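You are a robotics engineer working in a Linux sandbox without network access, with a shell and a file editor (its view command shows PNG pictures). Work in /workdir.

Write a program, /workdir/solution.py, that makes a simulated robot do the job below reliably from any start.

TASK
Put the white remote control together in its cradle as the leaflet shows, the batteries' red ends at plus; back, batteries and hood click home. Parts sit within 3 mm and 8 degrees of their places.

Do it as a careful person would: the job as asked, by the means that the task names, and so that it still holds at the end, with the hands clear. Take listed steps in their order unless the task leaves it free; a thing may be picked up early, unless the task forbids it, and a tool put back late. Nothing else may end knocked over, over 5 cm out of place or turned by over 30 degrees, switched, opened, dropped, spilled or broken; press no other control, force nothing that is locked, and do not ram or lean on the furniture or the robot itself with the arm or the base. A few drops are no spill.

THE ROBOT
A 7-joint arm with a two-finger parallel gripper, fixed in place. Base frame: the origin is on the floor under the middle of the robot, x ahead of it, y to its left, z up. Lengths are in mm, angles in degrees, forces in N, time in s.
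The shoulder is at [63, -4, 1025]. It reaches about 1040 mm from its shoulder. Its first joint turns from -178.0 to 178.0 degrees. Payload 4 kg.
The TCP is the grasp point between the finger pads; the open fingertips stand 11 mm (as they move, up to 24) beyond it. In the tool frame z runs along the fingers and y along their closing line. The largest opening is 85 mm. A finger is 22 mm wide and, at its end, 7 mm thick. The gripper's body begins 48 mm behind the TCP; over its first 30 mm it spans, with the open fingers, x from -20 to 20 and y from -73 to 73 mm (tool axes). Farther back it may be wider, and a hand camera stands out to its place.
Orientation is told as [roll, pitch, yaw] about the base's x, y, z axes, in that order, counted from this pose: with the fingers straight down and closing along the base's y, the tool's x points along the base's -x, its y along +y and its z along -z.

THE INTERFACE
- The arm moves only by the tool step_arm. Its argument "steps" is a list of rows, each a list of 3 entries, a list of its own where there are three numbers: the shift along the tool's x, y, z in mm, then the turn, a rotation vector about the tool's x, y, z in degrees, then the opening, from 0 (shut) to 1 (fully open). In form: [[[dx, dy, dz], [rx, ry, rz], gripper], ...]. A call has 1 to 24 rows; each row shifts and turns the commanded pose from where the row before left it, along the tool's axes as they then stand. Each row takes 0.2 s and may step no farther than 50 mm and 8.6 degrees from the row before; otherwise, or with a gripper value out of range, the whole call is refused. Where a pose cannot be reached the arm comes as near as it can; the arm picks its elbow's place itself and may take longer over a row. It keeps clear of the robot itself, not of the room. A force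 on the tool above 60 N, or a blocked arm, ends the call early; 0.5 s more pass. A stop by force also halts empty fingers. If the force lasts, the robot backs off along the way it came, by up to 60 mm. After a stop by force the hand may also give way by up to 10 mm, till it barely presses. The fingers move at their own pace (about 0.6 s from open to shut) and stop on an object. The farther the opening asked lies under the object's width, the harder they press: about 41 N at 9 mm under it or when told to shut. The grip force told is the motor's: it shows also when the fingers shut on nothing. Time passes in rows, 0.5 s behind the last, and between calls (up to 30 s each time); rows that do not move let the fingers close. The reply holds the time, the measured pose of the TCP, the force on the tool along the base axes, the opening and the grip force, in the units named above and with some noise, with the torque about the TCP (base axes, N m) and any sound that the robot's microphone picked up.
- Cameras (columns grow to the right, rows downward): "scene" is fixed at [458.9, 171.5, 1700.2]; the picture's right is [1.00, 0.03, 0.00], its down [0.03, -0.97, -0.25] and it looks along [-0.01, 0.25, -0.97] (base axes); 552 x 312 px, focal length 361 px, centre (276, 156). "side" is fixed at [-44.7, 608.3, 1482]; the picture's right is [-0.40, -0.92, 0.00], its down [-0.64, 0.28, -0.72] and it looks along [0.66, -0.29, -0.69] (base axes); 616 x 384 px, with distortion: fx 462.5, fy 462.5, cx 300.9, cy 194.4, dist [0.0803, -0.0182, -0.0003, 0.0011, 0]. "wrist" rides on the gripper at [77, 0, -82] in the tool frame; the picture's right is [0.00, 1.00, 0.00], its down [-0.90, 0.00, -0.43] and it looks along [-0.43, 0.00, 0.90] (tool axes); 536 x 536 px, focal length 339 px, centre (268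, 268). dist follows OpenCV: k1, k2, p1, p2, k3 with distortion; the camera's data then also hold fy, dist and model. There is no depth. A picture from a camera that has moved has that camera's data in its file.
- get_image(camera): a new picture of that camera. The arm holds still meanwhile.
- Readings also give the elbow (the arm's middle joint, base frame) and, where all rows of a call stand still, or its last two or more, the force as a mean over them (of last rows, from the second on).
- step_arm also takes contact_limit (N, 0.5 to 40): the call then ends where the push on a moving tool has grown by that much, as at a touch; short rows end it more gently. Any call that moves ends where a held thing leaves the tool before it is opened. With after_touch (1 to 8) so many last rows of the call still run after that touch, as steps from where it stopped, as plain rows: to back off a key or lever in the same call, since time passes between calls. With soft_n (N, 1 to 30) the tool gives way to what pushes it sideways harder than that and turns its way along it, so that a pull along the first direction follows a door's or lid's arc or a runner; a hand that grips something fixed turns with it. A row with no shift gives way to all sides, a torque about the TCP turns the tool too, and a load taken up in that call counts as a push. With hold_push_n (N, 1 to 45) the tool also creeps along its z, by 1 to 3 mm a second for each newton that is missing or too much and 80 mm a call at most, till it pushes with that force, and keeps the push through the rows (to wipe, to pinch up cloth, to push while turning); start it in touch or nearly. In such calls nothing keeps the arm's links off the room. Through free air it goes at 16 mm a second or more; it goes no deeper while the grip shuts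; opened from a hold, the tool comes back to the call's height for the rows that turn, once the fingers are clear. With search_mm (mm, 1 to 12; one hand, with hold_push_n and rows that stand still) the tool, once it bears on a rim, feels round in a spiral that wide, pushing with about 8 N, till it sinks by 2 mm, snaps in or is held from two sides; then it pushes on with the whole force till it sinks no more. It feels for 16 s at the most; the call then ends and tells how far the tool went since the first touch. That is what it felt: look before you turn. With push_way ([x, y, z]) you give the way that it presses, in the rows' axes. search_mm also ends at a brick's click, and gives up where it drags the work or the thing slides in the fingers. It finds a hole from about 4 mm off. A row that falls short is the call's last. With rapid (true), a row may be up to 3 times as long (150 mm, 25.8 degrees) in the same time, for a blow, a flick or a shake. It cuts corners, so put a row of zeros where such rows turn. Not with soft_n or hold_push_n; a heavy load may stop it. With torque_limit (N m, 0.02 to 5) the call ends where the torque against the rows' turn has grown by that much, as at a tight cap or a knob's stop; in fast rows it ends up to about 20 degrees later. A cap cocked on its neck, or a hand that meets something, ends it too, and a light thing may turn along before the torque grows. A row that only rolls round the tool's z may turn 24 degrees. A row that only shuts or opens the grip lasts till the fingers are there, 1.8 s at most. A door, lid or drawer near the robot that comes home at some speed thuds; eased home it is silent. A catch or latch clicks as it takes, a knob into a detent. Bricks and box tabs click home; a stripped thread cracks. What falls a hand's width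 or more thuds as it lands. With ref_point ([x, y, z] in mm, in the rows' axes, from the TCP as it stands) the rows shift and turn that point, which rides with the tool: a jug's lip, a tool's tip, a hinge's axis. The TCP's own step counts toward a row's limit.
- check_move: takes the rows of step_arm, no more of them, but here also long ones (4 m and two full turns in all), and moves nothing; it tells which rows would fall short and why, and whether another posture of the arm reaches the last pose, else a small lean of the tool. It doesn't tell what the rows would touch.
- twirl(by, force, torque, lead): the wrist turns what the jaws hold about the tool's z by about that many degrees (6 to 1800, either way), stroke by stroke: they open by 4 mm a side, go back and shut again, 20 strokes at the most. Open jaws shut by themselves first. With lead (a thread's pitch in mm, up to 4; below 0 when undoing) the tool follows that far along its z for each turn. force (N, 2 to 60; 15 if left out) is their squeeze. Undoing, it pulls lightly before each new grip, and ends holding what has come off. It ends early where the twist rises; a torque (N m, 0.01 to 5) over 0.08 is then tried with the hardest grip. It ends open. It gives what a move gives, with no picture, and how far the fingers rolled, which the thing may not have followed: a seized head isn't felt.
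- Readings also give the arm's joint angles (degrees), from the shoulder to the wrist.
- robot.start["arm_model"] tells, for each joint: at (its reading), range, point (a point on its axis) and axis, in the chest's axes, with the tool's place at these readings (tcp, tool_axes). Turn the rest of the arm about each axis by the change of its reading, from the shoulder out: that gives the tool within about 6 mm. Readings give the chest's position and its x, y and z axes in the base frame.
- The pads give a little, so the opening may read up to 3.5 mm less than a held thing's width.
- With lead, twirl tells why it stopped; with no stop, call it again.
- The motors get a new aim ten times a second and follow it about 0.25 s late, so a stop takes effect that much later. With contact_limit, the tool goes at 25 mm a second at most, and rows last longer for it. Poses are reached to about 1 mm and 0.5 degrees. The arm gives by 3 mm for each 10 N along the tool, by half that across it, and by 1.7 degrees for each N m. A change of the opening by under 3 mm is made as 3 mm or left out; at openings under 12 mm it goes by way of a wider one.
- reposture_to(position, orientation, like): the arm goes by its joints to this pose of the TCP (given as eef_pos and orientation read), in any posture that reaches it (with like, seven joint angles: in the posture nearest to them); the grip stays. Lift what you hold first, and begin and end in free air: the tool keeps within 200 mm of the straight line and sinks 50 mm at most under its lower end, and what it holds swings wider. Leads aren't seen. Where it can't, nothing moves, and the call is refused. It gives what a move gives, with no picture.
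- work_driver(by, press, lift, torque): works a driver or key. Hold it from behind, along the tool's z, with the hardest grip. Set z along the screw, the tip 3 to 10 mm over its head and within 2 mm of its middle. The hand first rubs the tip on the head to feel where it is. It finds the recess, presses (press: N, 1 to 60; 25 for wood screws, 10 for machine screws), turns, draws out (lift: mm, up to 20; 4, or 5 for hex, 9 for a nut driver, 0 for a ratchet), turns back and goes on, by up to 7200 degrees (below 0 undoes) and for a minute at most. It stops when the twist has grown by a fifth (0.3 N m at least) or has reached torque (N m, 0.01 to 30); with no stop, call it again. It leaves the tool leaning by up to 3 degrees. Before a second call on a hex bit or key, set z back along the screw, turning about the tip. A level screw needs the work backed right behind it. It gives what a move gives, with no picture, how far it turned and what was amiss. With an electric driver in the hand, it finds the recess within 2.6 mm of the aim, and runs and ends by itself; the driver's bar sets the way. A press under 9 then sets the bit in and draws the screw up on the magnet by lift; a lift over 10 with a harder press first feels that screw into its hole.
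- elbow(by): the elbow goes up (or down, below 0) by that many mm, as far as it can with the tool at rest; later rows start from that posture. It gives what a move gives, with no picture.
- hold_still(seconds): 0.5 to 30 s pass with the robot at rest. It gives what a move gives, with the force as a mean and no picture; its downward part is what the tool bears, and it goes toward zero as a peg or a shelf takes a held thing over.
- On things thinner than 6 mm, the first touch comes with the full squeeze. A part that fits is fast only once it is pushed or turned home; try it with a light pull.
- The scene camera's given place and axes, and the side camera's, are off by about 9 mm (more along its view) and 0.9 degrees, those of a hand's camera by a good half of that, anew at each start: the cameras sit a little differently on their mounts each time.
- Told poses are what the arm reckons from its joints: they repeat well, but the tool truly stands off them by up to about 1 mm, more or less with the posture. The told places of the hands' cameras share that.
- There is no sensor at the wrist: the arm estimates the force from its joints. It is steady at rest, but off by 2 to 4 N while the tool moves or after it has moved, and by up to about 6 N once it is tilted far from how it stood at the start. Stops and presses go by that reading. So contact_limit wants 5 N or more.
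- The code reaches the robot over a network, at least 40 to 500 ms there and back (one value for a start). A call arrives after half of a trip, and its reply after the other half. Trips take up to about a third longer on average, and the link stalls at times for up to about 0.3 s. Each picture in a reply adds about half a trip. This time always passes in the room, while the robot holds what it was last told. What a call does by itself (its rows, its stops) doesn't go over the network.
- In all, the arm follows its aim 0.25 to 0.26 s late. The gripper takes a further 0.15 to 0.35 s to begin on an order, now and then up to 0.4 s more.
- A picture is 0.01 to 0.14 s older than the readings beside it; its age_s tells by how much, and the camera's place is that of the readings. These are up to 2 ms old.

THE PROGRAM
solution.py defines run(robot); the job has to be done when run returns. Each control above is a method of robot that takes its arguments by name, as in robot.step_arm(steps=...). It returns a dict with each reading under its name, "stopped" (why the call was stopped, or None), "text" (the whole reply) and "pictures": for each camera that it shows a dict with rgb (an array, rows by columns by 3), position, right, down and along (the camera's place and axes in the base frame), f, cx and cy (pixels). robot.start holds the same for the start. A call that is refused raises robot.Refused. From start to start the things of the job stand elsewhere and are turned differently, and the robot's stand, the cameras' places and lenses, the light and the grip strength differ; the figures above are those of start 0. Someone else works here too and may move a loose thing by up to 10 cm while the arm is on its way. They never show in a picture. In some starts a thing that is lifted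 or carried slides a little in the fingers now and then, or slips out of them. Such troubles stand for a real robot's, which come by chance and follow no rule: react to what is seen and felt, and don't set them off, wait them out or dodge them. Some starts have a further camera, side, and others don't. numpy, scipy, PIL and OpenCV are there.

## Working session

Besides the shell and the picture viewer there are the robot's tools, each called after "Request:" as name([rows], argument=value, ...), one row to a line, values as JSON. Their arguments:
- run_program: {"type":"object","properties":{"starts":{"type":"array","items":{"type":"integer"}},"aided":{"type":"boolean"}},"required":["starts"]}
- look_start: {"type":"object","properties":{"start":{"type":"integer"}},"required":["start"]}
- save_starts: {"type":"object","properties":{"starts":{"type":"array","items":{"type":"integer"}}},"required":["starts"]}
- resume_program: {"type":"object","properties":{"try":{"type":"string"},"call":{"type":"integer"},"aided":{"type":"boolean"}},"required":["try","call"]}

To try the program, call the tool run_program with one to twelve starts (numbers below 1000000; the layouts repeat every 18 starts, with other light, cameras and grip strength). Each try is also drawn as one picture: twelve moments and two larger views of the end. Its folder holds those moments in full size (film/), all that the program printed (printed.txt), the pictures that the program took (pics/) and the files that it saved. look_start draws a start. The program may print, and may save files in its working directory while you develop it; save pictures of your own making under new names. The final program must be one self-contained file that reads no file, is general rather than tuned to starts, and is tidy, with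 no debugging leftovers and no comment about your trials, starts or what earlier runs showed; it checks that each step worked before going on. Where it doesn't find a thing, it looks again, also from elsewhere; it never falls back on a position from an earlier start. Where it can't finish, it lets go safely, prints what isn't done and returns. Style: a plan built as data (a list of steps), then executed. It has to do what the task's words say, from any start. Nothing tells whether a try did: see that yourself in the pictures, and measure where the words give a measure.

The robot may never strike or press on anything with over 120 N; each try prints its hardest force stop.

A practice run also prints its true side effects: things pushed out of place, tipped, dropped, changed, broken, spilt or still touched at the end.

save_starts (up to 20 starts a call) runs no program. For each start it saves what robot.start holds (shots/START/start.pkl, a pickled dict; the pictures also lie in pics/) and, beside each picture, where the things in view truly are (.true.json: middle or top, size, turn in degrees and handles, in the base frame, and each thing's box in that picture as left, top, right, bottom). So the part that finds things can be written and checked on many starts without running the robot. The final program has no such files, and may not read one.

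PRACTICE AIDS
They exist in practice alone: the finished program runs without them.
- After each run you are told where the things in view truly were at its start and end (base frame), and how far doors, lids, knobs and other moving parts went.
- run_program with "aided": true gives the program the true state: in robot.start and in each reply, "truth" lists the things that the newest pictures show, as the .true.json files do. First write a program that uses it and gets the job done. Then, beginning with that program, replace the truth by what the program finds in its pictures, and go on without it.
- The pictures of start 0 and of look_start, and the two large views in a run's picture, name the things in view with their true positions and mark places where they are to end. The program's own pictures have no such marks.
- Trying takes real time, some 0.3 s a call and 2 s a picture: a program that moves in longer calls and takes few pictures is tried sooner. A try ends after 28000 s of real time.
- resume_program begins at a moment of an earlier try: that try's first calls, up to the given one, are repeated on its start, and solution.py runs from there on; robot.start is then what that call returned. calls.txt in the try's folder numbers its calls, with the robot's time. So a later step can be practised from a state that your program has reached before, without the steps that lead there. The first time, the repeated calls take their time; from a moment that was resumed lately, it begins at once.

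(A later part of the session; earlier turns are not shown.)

View /tmp/m.png

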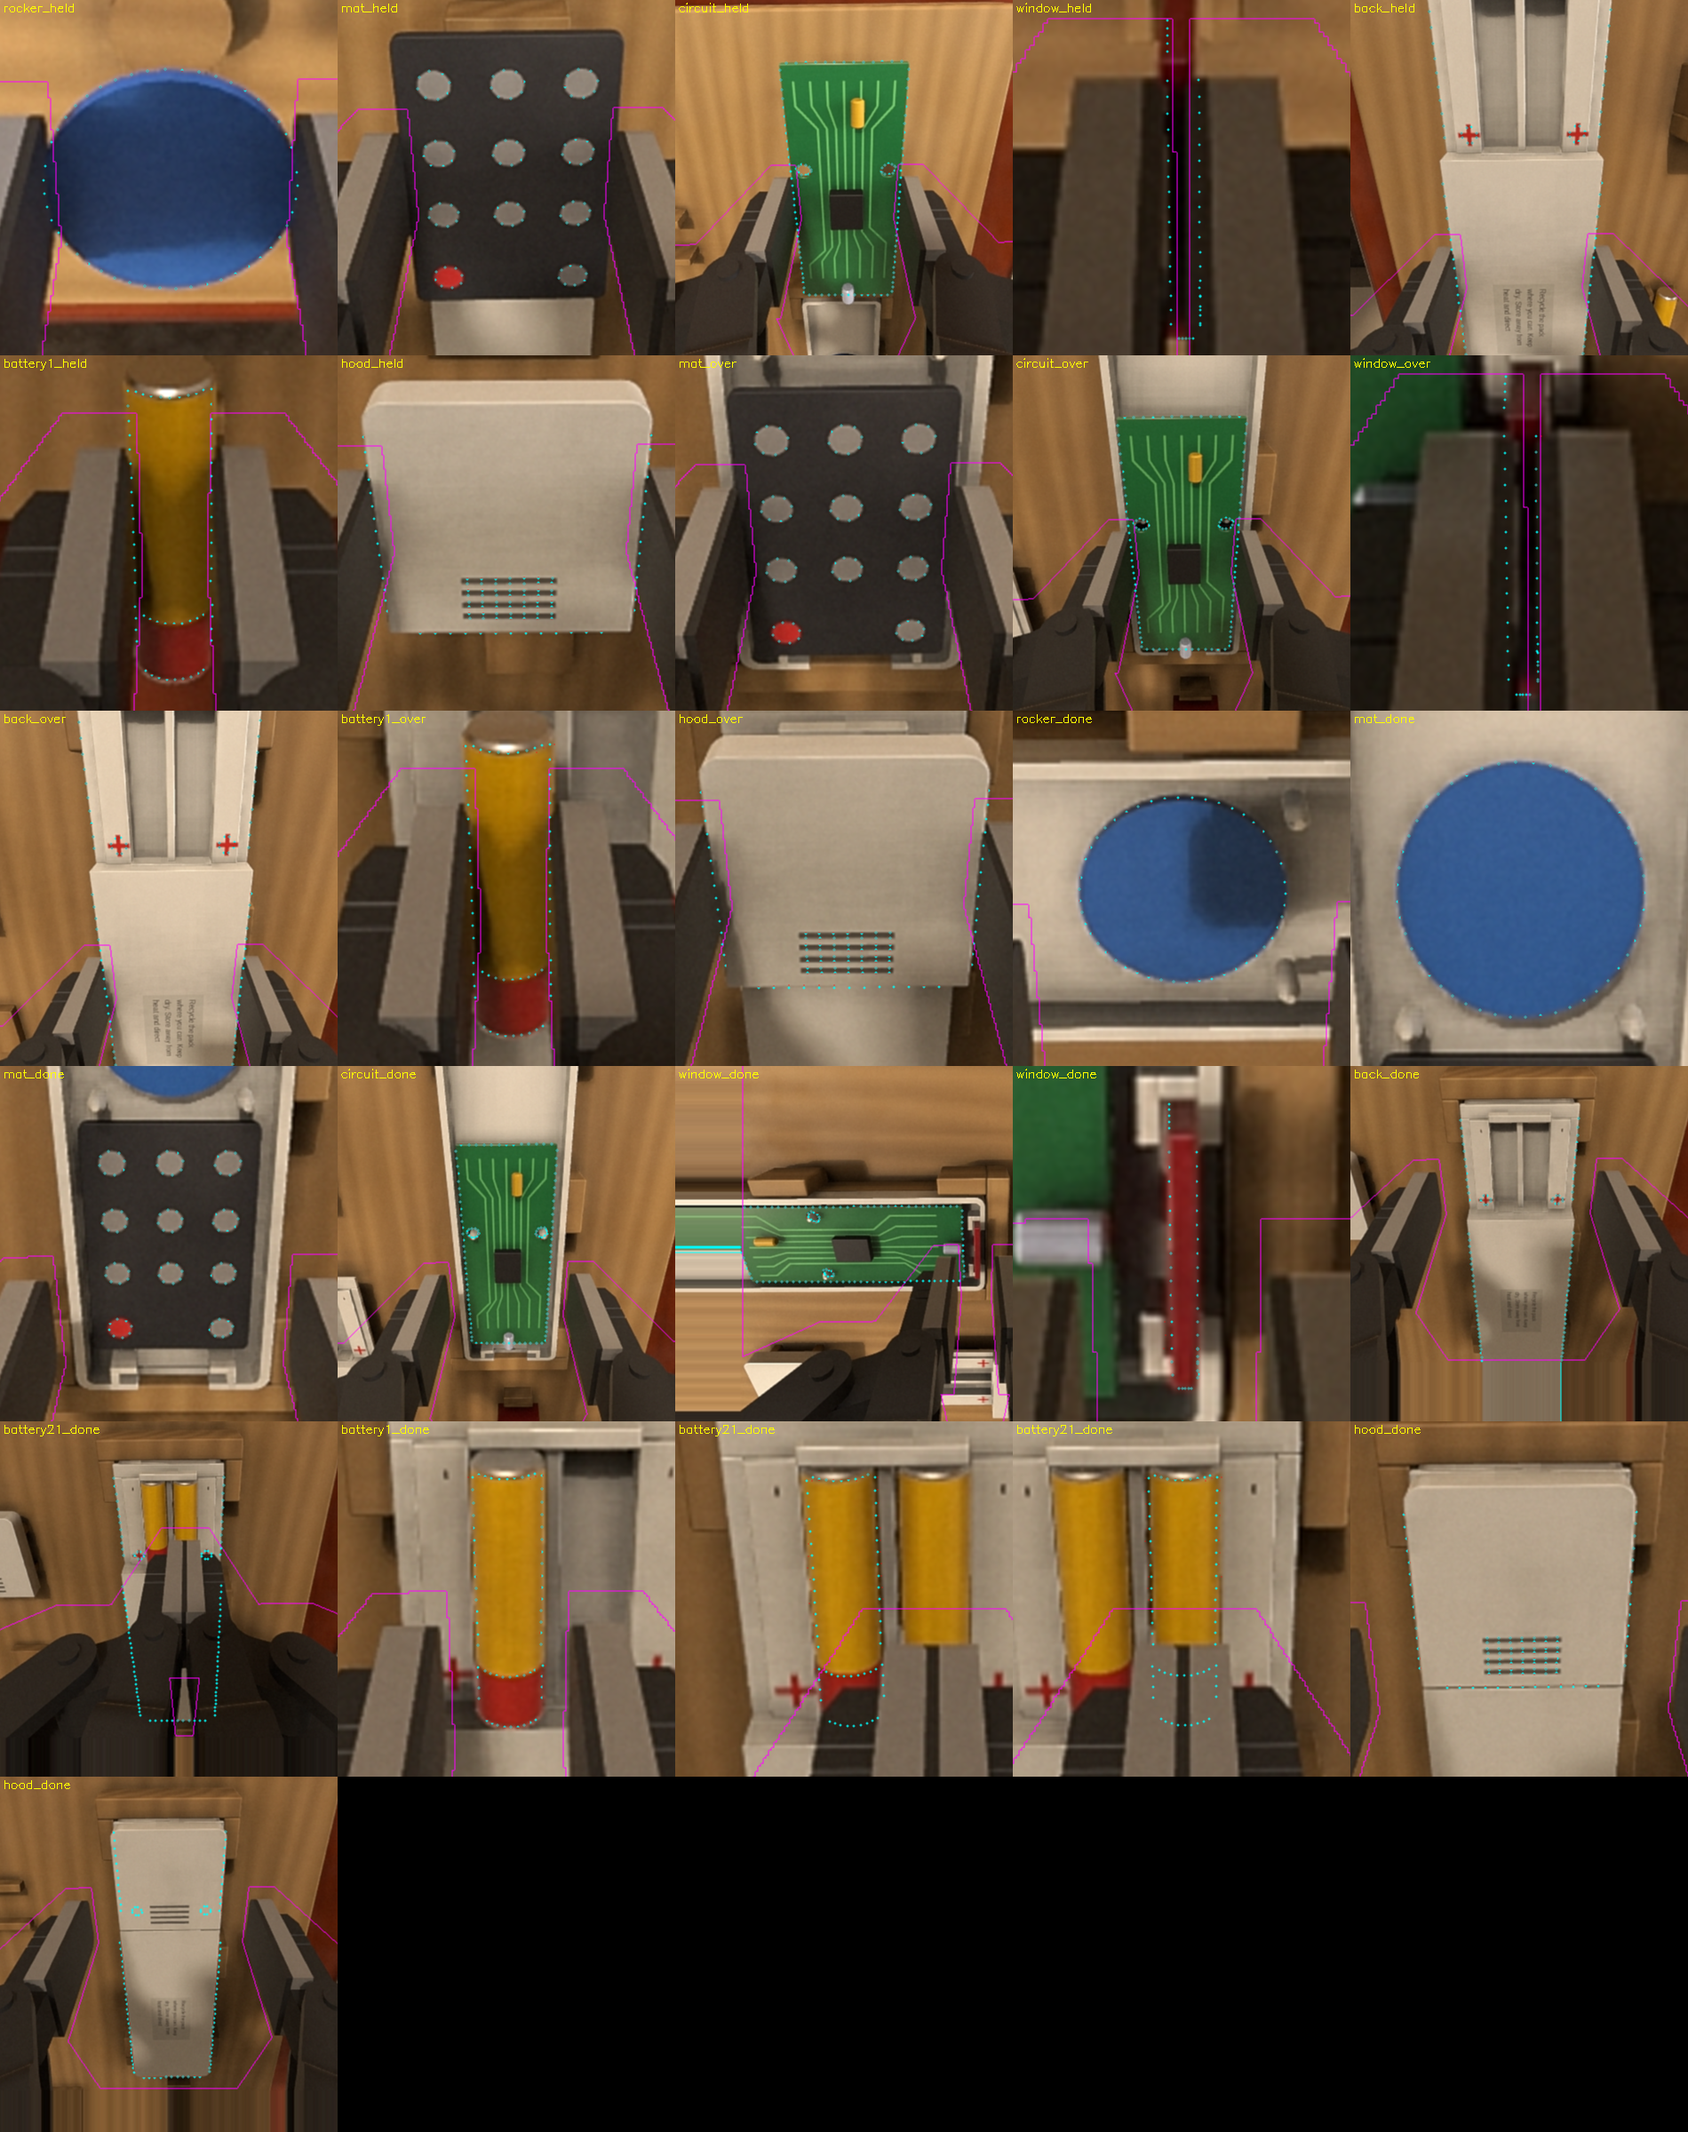

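```bash
cd /workdir && ls . src dev runs | head -120 && cat src/a_head.py src/b_vision.py
```

```text
.:
dev
pics
runs
shots
solution.py
src
start0

dev:
base.py
base2.py
cal13.pkl
cal4.pkl
collect.py
e1.py
e2.py
e3.py
e4.py
e5.py
e6.py
e7.py
mont.py
origins.json
t.py
vis.py

runs:
002_start1
003_start0
004_start0
005_start4
006_start4
007_start4
008_start4
009_start4
010_start4
011_start4
012_start4
013_start0
013_start10
013_start13
013_start14
013_start16
013_start2
013_start3
013_start6

src:
a_head.py
b_vision.py
c_arm.py
d_parts.py
"""Puts the remote control together in its cradle.

The wrist camera finds each part by its colours and measures it by its edges: on its stand,
in the fingers and in its seat. Lengths are in mm, angles in degrees, forces in N, and poses
are 4 x 4 matrices in the base frame.
"""
from dataclasses import dataclass, field
from functools import cached_property

import cv2
import numpy as np
from numpy.linalg import inv, norm
from scipy.ndimage import map_coordinates
from scipy.spatial.transform import Rotation


class Trouble(Exception):
    """A step did not work."""


class Slipped(Trouble):
    """The held part left the fingers."""


# ---------------------------------------------------------------- poses

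def frame(x=0.0, y=0.0, z=0.0, yaw=0.0, pitch=0.0, roll=0.0):
    pose = np.eye(4)
    pose[:3, :3] = Rotation.from_euler("xyz", [roll, pitch, yaw], degrees=True).as_matrix()
    pose[:3, 3] = x, y, z
    return pose


def numbers(pose):
    """The arguments of frame() that give this pose."""
    return np.r_[pose[:3, 3], Rotation.from_matrix(pose[:3, :3]).as_euler("xyz", degrees=True)[::-1]]


def rotation_vector(pose):
    return Rotation.from_matrix(pose[:3, :3]).as_rotvec(degrees=True)


def apply(pose, points):
    return np.asarray(points, float) @ pose[:3, :3].T + pose[:3, 3]


def raised(pose, by):
    return frame(z=by) @ pose


def bearing(point):
    return np.degrees(np.arctan2(point[1], point[0]))


# ---------------------------------------------------------------- pictures

def ramp(value, zero, one):
    return np.clip((value - zero) / (one - zero), 0, 1)


def camera_pose(data):
    left, _, right = np.linalg.svd(np.column_stack([data["right"], data["down"], data["along"]]))
    pose = np.eye(4)
    pose[:3, :3], pose[:3, 3] = left @ right, data["position"]
    return pose


class Picture:
    """A picture with its camera's pose, as told and as corrected."""

    def __init__(self, data, correction=np.eye(4), blockers=()):
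        self.rgb = cv2.GaussianBlur(np.float32(data["rgb"]), (0, 0), 0.7)
        self.told = camera_pose(data)
        self.camera = self.told @ correction
        self.focal = data["f"], data.get("fy", data["f"])
        self.centre = data["cx"] - 0.5, data["cy"] - 0.5
        self.radial = np.r_[data.get("dist", []), 0, 0][:2]
        self.free = np.pad(np.ones(np.subtract(self.rgb.shape[:2], 6), np.uint8), 3)
        for corners in blockers:
            outline = np.column_stack(self.pixels(*apply(inv(self.camera), corners).T))
            cv2.fillConvexPoly(self.free, cv2.convexHull(np.int32(outline)), 0)

    def pixels(self, x, y, z):
        """Column and row of points given in the camera's axes."""
        z = np.maximum(z, 1)
        x, y = x / z, y / z
        if self.radial.any():
            square = np.minimum(x * x + y * y, 1.5)
            bulge = 1 + square * (self.radial[0] + square * self.radial[1])
            x, y = x * bulge, y * bulge
        return x * self.focal[0] + self.centre[0], y * self.focal[1] + self.centre[1]

    def project(self, pose, points):
        """Pixels of points of a thing whose pose is given in the camera's axes."""
        return np.column_stack(self.pixels(*apply(pose, points).T))

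    def index(self, column, row):
        height, width = self.free.shape
        return np.int32(np.clip(row + 0.5, 0, height - 1)) * width + np.int32(np.clip(column + 0.5, 0, width - 1))

    @cached_property
    def paints(self):
        """For each colour, how much each pixel has it."""
        red, green, blue = np.moveaxis(self.rgb + 4, 2, 0)
        warm, cool = np.log(red / green), np.log(blue / green)
        wood = ramp(warm, .14, .24) * ramp(warm, .62, .48) * ramp(cool, -.25, -.38) * ramp(cool, -1, -.8)
        weights = wood + 1e-4
        warm, cool = (hue - np.average(hue, weights=weights) for hue in (warm, cool))
        light = green / np.average(green, weights=weights)
        grey = ramp(warm, -.06, -.15) * ramp(warm, -.45, -.33) * ramp(cool, .17, .29) * ramp(cool, .8, .62)
        paints = {"wood": wood,
                  "white": grey * ramp(light, .5, .8),
                  "black": grey * ramp(light, 1.4, 1.0),
                  "ink": ramp(green / cv2.morphologyEx(green, cv2.MORPH_CLOSE, np.ones((15, 15))), .95, .82),
                  "dot": ramp(red / cv2.morphologyEx(red, cv2.MORPH_OPEN, np.ones((21, 21))), 1.15, 1.45),
                  "green": ramp(warm, -.25, -.45) * ramp(cool, .5, .3),
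                  "blue": ramp(cool, .45, .62) * ramp(warm, -.2, -.33),
                  "yellow": ramp(cool, -.3, -.7) * ramp(warm, .45, .25),
                  "red": ramp(warm, .25, .6)}
        return {name: cv2.GaussianBlur(np.float32(paint), (0, 0), 1.0) for name, paint in paints.items()}

    @cached_property
    def contrasts(self):
        """For each colour, a mix of the channels that falls where that colour ends."""
        mixes = {"white": (0, 0, 1), "light": (.4, .3, .3), "black": (-1, 0, 0), "green": (-.5, 1, -.5),
                 "blue": (-.6, 0, .6), "yellow": (0, .4, -.8), "red": (.6, -.87, 0), "ink": (0, -1, 0)}
        return {name: self.rgb @ np.float32(mix) for name, mix in mixes.items()}


# ---------------------------------------------------------------- shapes
# A patch is (colour, weight, points); a weight below 0 asks for anything but that colour.
# An edge is a function that takes the eye's place in the
# part's axes and gives (colour, points, directions along the edge, directions out of the colour).

def area(x0, x1, y0, y1, z=0.0, step=6.0):
    xs, ys = (np.linspace(a, b, int(np.ceil(abs(b - a) / step)) + 1) for a, b in ((x0, x1), (y0, y1)))
    return np.array([(x, y, z) for x in xs for y in ys])


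def border(x0, x1, y, z=0.0, step=7.0):
    points = area(x0, x1, -y, y, z, step)
    return points[np.isin(points[:, 0], (x0, x1)) | (np.abs(points[:, 1]) == y)]


def circle(x, y, radius, z=0.0, count=12):
    turn = (np.arange(count) + 0.25) * 2 * np.pi / count
    return np.column_stack([x + radius * np.cos(turn), y + radius * np.sin(turn), np.full(count, z)])


def flat_edge(colour, points, outward, wall, inverse=False):
    """The edge of a level face. Where its wall faces the eye, the wall's foot stands in for it;
    with a wall of None that stretch is left out."""
    along = np.cross([0, 0, 1], outward)

    def seen(eye):
        facing = ((eye - points) * outward).sum(1) > 0.03 * norm(eye - points, axis=1)
        keep = ~facing | (wall is not None)
        shown = points - np.outer(facing, [0, 0, wall or 0])
        return colour, shown[keep], along[keep], outward[keep] * (-1 if inverse else 1)
    return seen


def box_edge(colour, x0, x1, y, z=0.0, wall=None, sides="-+LR", corner=3.0, step=3.0, at=0.0):
    """Sides of a rectangle: - and + are its ends, L and R its flanks."""
    stretches = {"-": (area(x0, x0, corner - y, y - corner, z, step), (-1, 0, 0)),
                 "+": (area(x1, x1, corner - y, y - corner, z, step), (1, 0, 0)),
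                 "L": (area(x0 + corner, x1 - corner, y, y, z, step), (0, 1, 0)),
                 "R": (area(x0 + corner, x1 - corner, -y, -y, z, step), (0, -1, 0))}
    points = np.vstack([stretches[side][0] for side in sides]) + [0, at, 0]
    outward = np.vstack([np.tile(stretches[side][1], (len(stretches[side][0]), 1)) for side in sides])
    return flat_edge(colour, points, outward, wall)


def round_edge(colour, centres, radius, z=0.0, wall=None, hole=False, count=12):
    points = np.vstack([circle(x, y, radius, z, count) for x, y in centres])
    outward = np.tile(circle(0, 0, -1 if hole else 1, 0, count), (len(centres), 1))
    return flat_edge(colour, points, outward, wall)


def upright_edge(colour, x, y, depth):
    """The two upright edges of a box that the eye sees against what lies behind."""
    def seen(eye):
        corners = np.array([(a, b, 0) for a in (-x, x) for b in (-y, y)])
        across = np.cross([0, 0, 1], -eye) / (norm(eye[:2]) + 1e-6)
        order = np.argsort(corners @ across)
        drops = np.outer(np.linspace(1.5, depth, 5), [0, 0, -1])
        points = np.vstack([corners[order[0]] + drops, corners[order[-1]] + drops])
        keep = np.full(10, norm(eye[:2]) > 0.25 * eye[2])
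        return colour, points[keep], np.tile([0, 0, 1], (10, 1))[keep], np.outer([-1] * 5 + [1] * 5, across)[keep]
    return seen


def rod_flanks(colour, x0, x1, radius):
    """The outline of a stretch of a rod that lies along x."""
    def seen(eye):
        across = np.array([0, eye[2], -eye[1]]) / norm(eye[1:])
        axis = area(x0, x1, 0, 0, step=2.0)
        outward = np.repeat([across, -across], len(axis), axis=0)
        return colour, np.tile(axis, (2, 1)) + radius * outward, np.tile([1, 0, 0], (len(outward), 1)), outward
    return seen


def rod_band(colour, x, radius, way):
    """The visible arc of a ring round that rod; the colour ends towards this way along x."""
    def seen(eye):
        turn = np.arctan2(eye[1], eye[2]) + np.linspace(-0.8, 0.8, 9)
        radial = np.column_stack([0 * turn, np.sin(turn), np.cos(turn)])
        return colour, radial * radius + [x, 0, 0], np.cross([1, 0, 0], radial), np.tile([way, 0, 0], (9, 1))
    return seen


@dataclass
class Shape:
    patches: list
    edges: list = field(default_factory=list)


# ---------------------------------------------------------------- finding and measuring

def spread(*offsets):
    """Poses for all combinations of these values of x, y, z, yaw, pitch and roll."""
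    offsets += (0,) * (6 - len(offsets))
    table = np.stack(np.meshgrid(*map(np.atleast_1d, offsets)), -1).reshape(-1, 6)
    poses = np.tile(np.eye(4), (len(table), 1, 1))
    poses[:, :3, :3] = Rotation.from_euler("xyz", table[:, :2:-1], degrees=True).as_matrix()
    poses[:, :3, 3] = table[:, :3]
    return poses


def span(half, step):
    return np.arange(-(half // step), half // step + 1) * float(step)


def likeness(patches, pictures, poses):
    """How well the colours fit the patches at each of the poses, from 0 to 1."""
    scores = np.ones(len(poses))
    for colour, weight, points in patches:
        total, count = np.zeros((2, len(poses)))
        for picture in pictures:
            local = np.float32(inv(picture.camera)[:3] @ poses)
            places = local[:, :, :3] @ np.float32(points.T) + local[:, :, 3:]
            index = picture.index(*picture.pixels(*np.moveaxis(places, 1, 0)))
            free, paint = picture.free.ravel()[index], picture.paints[colour].ravel()[index]
            total += ((paint if weight > 0 else 1 - paint) * free).sum(1)
            count += free.sum(1)
        unseen = np.maximum(0.6 * len(points) - count, 0)
        scores *= (0.05 + 0.95 * (total + 0.3 * unseen) / (count + unseen)) ** abs(weight)
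    return scores


def search(shape, pictures, places, turns, steps, count=8):
    """The best few of the places, turned in these ways and improved with steps that shrink.
    Gives pairs of likeness and pose, the best first."""
    colour, _, points = shape.patches[0]
    middle = points[np.argsort(norm(points - points.mean(0), axis=1))[:1]]
    poses = np.concatenate([(places @ turn)[likeness([(colour, 1, middle)], pictures, places @ turn) > 0.4]
                            for turn in turns])
    scores = np.concatenate([likeness(shape.patches, pictures, poses[first:first + 4000])
                             for first in range(0, len(poses) + 1, 4000)])
    results = []
    while len(results) < count and scores.max(initial=0) > 0:
        pose = poses[scores.argmax()]
        scores[(norm(poses[:, :3, 3] - pose[:3, 3], axis=1) < 12) & (poses[:, :3, 0] @ pose[:3, 0] > 0.9)] = 0
        for scale in (1, 1, 0.7, 0.5, 0.35, 0.25):
            near = pose @ spread(*(np.array([0, -1, 1]) * step * scale if step else 0 for step in steps))
            fits = likeness(shape.patches, pictures, near)
            pose = near[fits.argmax()]
        results.append((fits.max(), pose))
    return sorted(results, key=lambda entry: -entry[0])


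@dataclass
class Matches:
    """Points on a shape's edges, and where the edges lie in a picture."""
    picture: Picture
    points: np.ndarray
    pixels: np.ndarray
    normals: np.ndarray
    groups: np.ndarray
    sought: int

    def misses(self, pose):
        return ((self.picture.project(pose, self.points) - self.pixels) * self.normals).sum(1)


def match_edges(shape, picture, pose, reach):
    """Looks for the edges within reach (pixels) of where the pose (camera's axes) puts them."""
    offsets = np.arange(-reach - 1, reach + 1.1, 0.5)
    found, sought = [], 0
    for group, edge in enumerate(shape.edges):
        colour, points, along, outward = edge(inv(pose)[:3, 3])
        here = picture.project(pose, points)
        normals = (picture.project(pose, points + 0.1 * along) - here)[:, ::-1] * [1, -1]
        normals /= norm(normals, axis=1, keepdims=True) + 1e-9
        normals *= np.sign(((picture.project(pose, points + 0.1 * outward) - here) * normals).sum(1))[:, None]
        line = here[:, None] + normals[:, None] * offsets[:, None]
        values = map_coordinates(picture.contrasts[colour], [line[..., 1], line[..., 0]], order=1, mode="nearest")
        fall = values[:, :-2] - values[:, 2:]
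        before, peak, after = fall[:, :-2], fall[:, 1:-1], fall[:, 2:]
        merit = np.sqrt(np.abs(peak)) * ((peak >= before) & (peak > after) & (peak > 2.5))
        best = (merit * np.exp(-0.5 * (offsets[2:-2] / reach) ** 2)).argmax(1)
        pick = np.arange(len(points)), best
        shift = 0.25 * (before - after)[pick] / np.minimum((before + after - 2 * peak)[pick], -1e-6)
        free = picture.free.ravel()[picture.index(*here.T)] > 0
        good = free & (merit[pick] > 0)
        pixels = here + normals * (offsets[2:-2][best] + shift)[:, None]
        found.append((points[good], pixels[good], normals[good], np.full(good.sum(), group)))
        sought += free.sum()
    return Matches(picture, *map(np.concatenate, zip(*found)), sought)


def adjust(matches, pose, slack, mount_slack, start):
    """Robust least squares. The unknowns: the pose's change, the camera mount's, how much each
    edge has swollen by blur, and a small shift for each picture. Gives them and the misses."""
    swellings = len(start) - 12 - 3 * len(matches)
    sigmas = np.r_[slack, mount_slack, [0.3] * swellings, [0.15 * (len(matches) > 1)] * 3 * len(matches)]
    loose = np.flatnonzero(sigmas)

    def misses(values):
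        thing, mount = pose @ frame(*values[:6]), frame(*values[6:12])
        shifts = values[12 + swellings:].reshape(-1, 3)
        local = [inv(m.picture.camera @ mount) @ thing + np.pad(shift[:, None], ((0, 1), (3, 0)))
                 for m, shift in zip(matches, shifts)]
        return np.concatenate([m.misses(place) + values[12 + m.groups] for m, place in zip(matches, local)])

    values = start.copy()
    for width in (3, 1.5, 0.8, 0.5, 0.4, 0.4):
        miss = misses(values)
        slopes = np.column_stack([(misses(values + step) - miss) * 1e3 for step in 1e-3 * np.eye(len(values))[loose]])
        weighted = slopes.T / (0.5 ** 2 * (1 + (miss / width) ** 2))
        prior = sigmas[loose] ** -2.0
        values[loose] -= np.linalg.solve(weighted @ slopes + np.diag(prior), weighted @ miss + prior * values[loose])
    return values, misses(values)


def measure(shape, pictures, pose, slack, reaches=(6, 3, 2)):
    """Fits the pose, within its slack, to the edges. Gives it, and the share of them that fit."""
    values = np.zeros(12 + len(shape.edges) + 3 * len(pictures))
    for reach in reaches:
        matches = [match_edges(shape, p, inv(p.camera) @ pose @ frame(*values[:6]), reach) for p in pictures]
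        values, miss = adjust(matches, pose, slack, np.zeros(6), values)
    return pose @ frame(*values[:6]), (np.abs(miss) < 0.8).sum() / max(sum(m.sought for m in matches), 12)
```

```bash
cd /workdir && cat src/c_arm.py src/d_parts.py dev/t.py dev/collect.py
```

```text
# ---------------------------------------------------------------- the arm

DOWN = np.diag([-1.0, 1.0, -1.0, 1.0])
OPEN = 85.0
TOUCH = 6.0


def tip_length(gap):
    """How far the fingertips stand beyond the TCP at this opening."""
    return float(np.interp(gap, [0, 10, 20, 32, 39, 48, 60, 72, 85],
                           [23.7, 23.8, 23.6, 22.8, 22.2, 21.0, 18.7, 15.5, 10.9]))


class Arm:
    """Moves the tool to poses; keeps the commanded pose, to which the rows add, as `aim`."""

    def __init__(self, robot):
        self.robot = robot
        self.read(robot.start)
        self.aim, self.opening = self.pose.copy(), min(self.gap, OPEN)
        model = robot.start["arm_model"]
        joints = np.array(model["point"])
        self.shoulder = np.add(robot.start["chest position"], [*joints[0, :2], joints[1, 2]])
        self.reach = norm(joints[3] - joints[1]) + norm(joints[5] - joints[3]) - 10
        self.hand = norm(joints[5] - model["tcp"])

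    def read(self, reply):
        self.pose = frame(*reply["eef_pos"], *reply["orientation"][::-1]) @ DOWN
        self.force = np.array(reply["force"], float)
        self.gap, self.stopped, self.text = reply["finger_gap"], reply["stopped"], reply["text"]

    def wrist_turn(self, pose):
        """The last joint's angle from its stop, roughly."""
        return (numbers(pose @ DOWN)[3] - bearing(pose[:3, 3] - self.shoulder)) % 360

    def reaches(self, pose):
        stretch = norm(apply(pose, [0, 0, -self.hand]) - self.shoulder)
        return 250 < stretch < self.reach and 20 < self.wrist_turn(pose) < 340

    def way(self, goal, stride):
        """Poses from the aim to the goal, turning the way that keeps the wrist off its stop."""
        start, end = numbers(self.aim @ DOWN), numbers(goal @ DOWN)
        swing = bearing(end - np.r_[self.shoulder, 0, 0, 0]) - bearing(start - np.r_[self.shoulder, 0, 0, 0])
        end[3] = start[3] + self.wrist_turn(goal) - self.wrist_turn(self.aim) + (swing + 180) % 360 - 180
        count = int(np.ceil(max(norm((end - start)[:3]) / stride, np.abs(end - start)[3:].sum() / 8.4, 1)))
        return [frame(*(start + (end - start) * k / count)) @ DOWN for k in range(1, count + 1)]

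    def move(self, *goals, stride=40.0, pressing=False, **options):
        """Goes through the goals in turn; tells whether it got to the last one unstopped."""
        rows = []
        for goal in goals:
            for pose in self.way(goal, stride):
                step = inv(self.aim) @ pose
                rows.append([step[:3, 3].tolist(), rotation_vector(step).tolist(), self.opening / OPEN])
                self.aim = pose
        for first in range(0, len(rows), 24):
            self.read(self.robot.step_arm(steps=rows[first:first + 24], **options))
            if self.stopped:
                break
        if self.stopped and "as much as was asked" in self.stopped:
            self.aim[2, 3] = self.pose[2, 3]
        elif self.stopped or "out of reach" in self.text:
            self.aim = self.pose.copy()
            if "left the tool" in self.text:
                raise Slipped("the part slipped out of the fingers")
            raise Trouble("the arm did not get there: " + (self.stopped or "out of reach"))
        elif not pressing and abs(self.force[2]) < TOUCH:
            error = numbers(inv(self.aim) @ self.pose)
            self.aim = self.aim @ frame(*error * [0.3, 0.3, 0.3, 0.1, 0.1, 0.1])
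        return not self.stopped

    def travel(self, goal, height, stride=40.0):
        """Rises until the TCP is at this height, crosses over and comes down to the goal."""
        if self.aim[2, 3] < height - 1:
            self.move(raised(self.aim, height - self.aim[2, 3]), stride=stride)
        over = raised(goal, max(0.0, height - goal[2, 3]))
        self.move(over, stride=stride)
        if over[2, 3] > goal[2, 3]:
            self.move(goal, stride=stride)

    def land(self, goal, probes, within):
        """Comes down on the goal again and again until the probes (tool frame) are that near."""
        twist = np.eye(4)
        for attempt in range(14):
            self.move(raised(goal, 2.0) @ twist, goal, stride=10)
            miss = apply(self.pose, probes) - apply(goal, probes)
            if np.abs(miss * [1, 1, 0.6]).max() < within + 0.015 * attempt:
                return
            turn = numbers(inv(self.pose) @ goal)[3:]
            twist = frame(0, 0, 0, *np.where(np.abs(turn) > 0.15, 0.9 * np.sign(turn), 0))

    def lower(self, by):
        """Feels its way down by that much at most; tells whether it touched."""
        return not self.move(raised(self.aim, -by), stride=1.2, contact_limit=TOUCH)

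    def grip(self, opening):
        self.opening = float(np.clip(opening, 0, OPEN))
        self.read(self.robot.step_arm(steps=[[[0, 0, 0], [0, 0, 0], self.opening / OPEN]]))

    def tip(self):
        return apply(self.pose, [0, 0, tip_length(self.gap)])


# ---------------------------------------------------------------- the parts
# Each has x towards the remote's window end and z up, with z = 0 on its top face
# (the shell: on its floor; a battery: on its axis).

KEYS = [(x, y) for x in (-21, -7, 7, 23) for y in (-12.5, 0, 12.5) if (x, y) != (23, 0)]
KEY_HOLES = [(x + 47, y) for x, y in KEYS]


def spots(centres, z=0.0):
    return np.array([(x, y, z) for x, y in centres])


def plus_mark(y):
    return [box_edge("ink", -43, -36.9, 0.68, -7.5, 0, "LR", 0.7, 5, y),
            box_edge("ink", -40.65, -39.25, 3, -7.5, 0, "-+", 0.7, 5, y)]


BOARD = Shape([("wood", 1, np.vstack([border(-243, 243, 123, step=30), area(-200, 200, -10, 10, step=50)])),
               ("wood", -1, border(-257, 257, 137, step=30))])
SHELL = Shape([("white", 1, area(-76, -24, -14, 14, step=13)), ("white", 1, area(19, 61, -6, 6, step=14)),
               ("white", 1, border(-84, 84, 22, 5, 10)), ("white", -1, border(-90, 90, 28, 5, 10)),
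               ("white", -1, circle(-5, 0, 9)), ("white", -.3, spots(KEY_HOLES))],
              [round_edge("light", KEY_HOLES, 4.05, hole=True),
               round_edge("light", [(-5, 0)], 13.2, hole=True, count=36),
               box_edge("white", -86, 86, 24, 7, sides="-LR", corner=6, step=5)])
ROCKER = Shape([("blue", 1, np.vstack([circle(0, 0, 0, count=1), circle(0, 0, 14.5, count=20)])),
                ("blue", -1, circle(0, 0, 18, -1, 20))],
               [round_edge("blue", [(0, 0)], 15.95, wall=2.4, count=48)])
MAT = Shape([("black", 1, np.vstack([border(-28, 28, 17.5), area(-14, 14, -6, 6, step=14)])),
             ("black", -.4, border(-32, 32, 21.5, -1)), ("red", .15, spots([(23, -12.5)])),
             ("dot", .7, spots(KEYS)), ("dot", -.5, area(-14, 14, -12.5, 12.5, step=14))],
            [round_edge("black", KEYS, 2.82, wall=0, hole=True, count=8)])
CIRCUIT = Shape([("green", 1.5, np.vstack([border(-49, 49, 17.5), spots([(-12, 0)])])),
                 ("green", -1.5, border(-54, 54, 22, -1)),
                 ("green", -.4, np.vstack([spots([(-13.7, -15), (-13.7, 15)]), spots([(-36, 5), (49, 0)], 3)]))],
                [box_edge("green", -51.2, 51.1, 19.4, wall=1.4, corner=2),
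                 round_edge("green", [(-13.7, -15), (-13.7, 15)], 2.65, wall=1.4, hole=True)])
WINDOW = Shape([("red", 1, np.vstack([area(0, 0, -11, 11, z, 3) for z in (-0.5, -3)])),
                ("red", -2, border(-6, 6, 15.5, 0, 4))],
               [box_edge("red", -1.15, 1.15, 12.8, sides="-+", corner=1.5, step=1.5),
                box_edge("red", -1.15, 1.15, 12.8, sides="LR", corner=0.6, step=0.3),
                upright_edge("red", 1.15, 12.8, 6)])
BACK = Shape([("white", 2, area(-28, 84, -22, 22, step=16)), ("white", 1, border(-84, -40, 22, -9.2)),
              ("white", -2, border(-90, 90, 29, -6, 9)),
              ("white", -.25, spots([(-40, -16.2), (-40, 17)], -7.5))],
             [box_edge("white", -32.8, 86.2, 24.1, sides="+LR", corner=6, step=4),
              box_edge("white", -86.1, -32.8, 24.2, -9.2, sides="-LR", corner=6, step=4),
              *plus_mark(-16.15), *plus_mark(17.05)])
BATTERY = Shape([("yellow", 1, area(-19, 9, -3, 3, 2, 3)), ("red", .5, area(13.5, 18.5, -2.5, 2.5, 2, 2.5)),
                 ("yellow", -2, border(-25, 14, 7.5, 0, 5))],
                [rod_flanks("yellow", -19, 9, 4.85), rod_flanks("red", 13, 19, 5),
                 rod_band("red", 11.2, 5.25, -1), rod_band("yellow", -20.9, 5.25, -1), rod_band("red", 20.5, 5.25, 1)])
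HOOD = Shape([("white", 3, area(-23, 24, -22, 22, step=8)), ("white", -3, border(-31, 31, 29, -3)),
              ("ink", -1, area(-20, 6, -8, 8, step=4)), ("ink", .3, area(12, 21, -8, 8, step=3))],
             [box_edge("white", -25.65, 25.7, 24, corner=6),
              *(box_edge("ink", x - 0.57, x + 0.57, 9.5, wall=0, sides="-+", corner=1.5)
                for x in (12.05, 15.05, 18.05, 21.05))])

import sys,pickle,glob,time,os,json
sys.path.insert(0,'/workdir/dev')
from vis import grid
for f in sorted(glob.glob('/workdir/src/[a-d]_*.py')): exec(open(f).read())
np.set_printoptions(suppress=True,linewidth=200,precision=2)
MOUNT=np.array([[0,-.9033,-.429,77],[1,0,0,0],[0,-.429,.9033,-82],[0,0,0,1.]])
def hand_blockers(gap):
    inner,tip=gap/2-.3,tip_length(gap)
    boxes=[[(12.5,inner,inner+9,tip+1),(12.5,inner,inner+20,tip-40)],[(15,inner+6,inner+32,tip-40),(20,0,80,-58)]]
    return [np.array([(sx*x,side*y,z) for x,*ys,z in box for y in ys for sx in(-1,1)]) for box in boxes for side in(-1,1)]
def load(f,corr=np.eye(4)):
    r=pickle.load(open(f,'rb')); d=r['pictures']['wrist']; gap=r['gap'] if 'gap' in r else r['last']['finger_gap']
    tool=camera_pose(d)@inv(MOUNT)
    p=Picture(d,corr,[apply(tool,b) for b in hand_blockers(gap)]); p.r=r; p.name=os.path.basename(f)[:-4]; p.tool=tool; p.raw=d['rgb']; return p
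def draw(p,shape=None,pose=None,k=3,half=None,mask=False,txt=''):
    im=cv2.resize(np.ascontiguousarray(p.raw[:,:,::-1]),None,fx=k,fy=k,interpolation=cv2.INTER_CUBIC)
    if mask:
        c,_=cv2.findContours(cv2.resize(p.free,None,fx=k,fy=k,interpolation=0),cv2.RETR_LIST,1); cv2.drawContours(im,c,-1,(255,0,255),1)
    if shape is not None:
        L=inv(p.camera)@pose; al=[]
        for e in shape.edges:
            for q in p.project(L,e(inv(L)[:3,3])[1]): cv2.circle(im,tuple(np.int32((q+.5)*k)),1,(255,255,0),-1); al.append(q)
        m=match_edges(shape,p,L,2)
        for q in m.pixels: im[tuple(np.clip(np.int32((q+.5)*k)[::-1],0,im.shape[0]-1))]=(0,0,255)
        if half:
            c=np.int32((np.min(al,0)+np.max(al,0))/2*k); im=cv2.getRectSubPix(im,(2*half[0],2*half[1]),tuple(map(float,c)))
    cv2.putText(im,p.name+txt,(3,13),0,.45,(0,255,255),1); return im
def calib(pics,shell,verbose=False,floor=None):
    poses=[]
    for p in pics:
        sc,T=search(SHELL,[p],shell@spread(span(21,3),span(21,3),span(8,8)),spread(0,0,0,0),(2,2,5,1),1)[0]
        T2,q=measure(SHELL,[p],T,(3,3,6,1.5,1,1)); poses.append(T2)
        if verbose: print('  ',p.name,round(sc,2),round(q,2),numbers(inv(shell)@T)[:4],numbers(inv(shell)@T2))
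    values=np.zeros(12+len(SHELL.edges)+3*len(pics))
    ms=[match_edges(SHELL,p,inv(p.camera)@T,2) for p,T in zip(pics,poses)]
    n=numbers(poses[-1]); n[4:]=0; start=frame(*n)
    if floor is not None: start[2,3]=floor
    for it in range(2):
        values,miss=adjust(ms,start,(20,20,20 if floor is None else .15,2,.05,.05),(10,10,15,1,1,1),values)
    return start@frame(*values[:6]),frame(*values[6:12]),values,miss
import pickle,json
MOUNT=np.array([[0,-.9033,-.429,77],[1,0,0,0],[0,-.429,.9033,-82],[0,0,0,1.]])
def viewpoint(spot,yaw,pitch=0,roll=0,dist=150,row=-8):
    T=frame(0,0,0,yaw,pitch,roll)@DOWN; cam=T@MOUNT
    ray=cam[:3,:3]@[0,np.sin(np.radians(row)),np.cos(np.radians(row))]
    T[:3,3]=spot-dist*ray-cam[:3,3]; return T
def run(robot):
    arm=Arm(robot)
    sh=[t for t in robot.start['truth'] if 'front shell' in t['name']]
    if sh: S=frame(*sh[0]['centre'][:2],774,-45)
    else:
        t=[t for t in robot.start['truth'] if 'mat' in t['name']][0]; S=frame(*t['centre'][:2],774,-45)@frame(125,105)
    def shot(name,uvz,yaw,pitch=0,roll=0,dist=150,row=-8):
        for dp,dr in sorted(((a,b) for a in range(-30,31,5) for b in range(-30,31,5)),key=lambda x:np.hypot(*x)):
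            T=viewpoint(apply(S,uvz),yaw-45,pitch+dp,roll+dr,dist,row)
            if arm.reaches(T) and T[2,3]>774+55: break
        arm.travel(T,774+70)
        r=dict(robot.get_image(camera='wrist')); r.update(tool=arm.pose,gap=arm.gap,S=S); pickle.dump(r,open(name+'.pkl','wb'))
        print(name,dp,dr,np.round(numbers(inv(T)@arm.pose),2),arm.force)
    shot('survey',(0,-45,10),-90,15,0,350,-10)
    shot('c0',(25,0,14),-90,10,0,220)
    shot('c1',(25,0,14),-180,0,0,170)
    shot('c2',(25,0,14),-90,0,0,150)
    shot('c3',(25,0,14),0,22,0,160)
    shot('c4',(25,0,14),0,-12,0,175)
    shot('c5',(25,0,14),0,0,0,150)
    for nm,p,yaws in (('pcb',(-185,5,13),(0,-90)),('rock',(-210,-105,14),(-90,0)),('mat',(-125,-105,14),(0,-90)),('hood',(-30,-105,14),(-90,0)),('back',(125,-100,20),(0,-90)),('bat',(205,5,11),(-90,0)),('win',(140,5,20),(0,-90))):
        for y in yaws: shot(f'{nm}{y}',p,y,dist=170 if nm in('back',) else 140)
    arm.opening=0
    for uv in ((0,-52),(-150,-52),(160,-45)):
        T=S@frame(*uv,0)@DOWN@frame(z=-tip_length(0))
        arm.travel(raised(T,6),774+70); t=arm.lower(12); print('touch',uv,t,np.round(apply(inv(S),arm.tip()),2),arm.force)
    arm.move(raised(arm.aim,50))
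```

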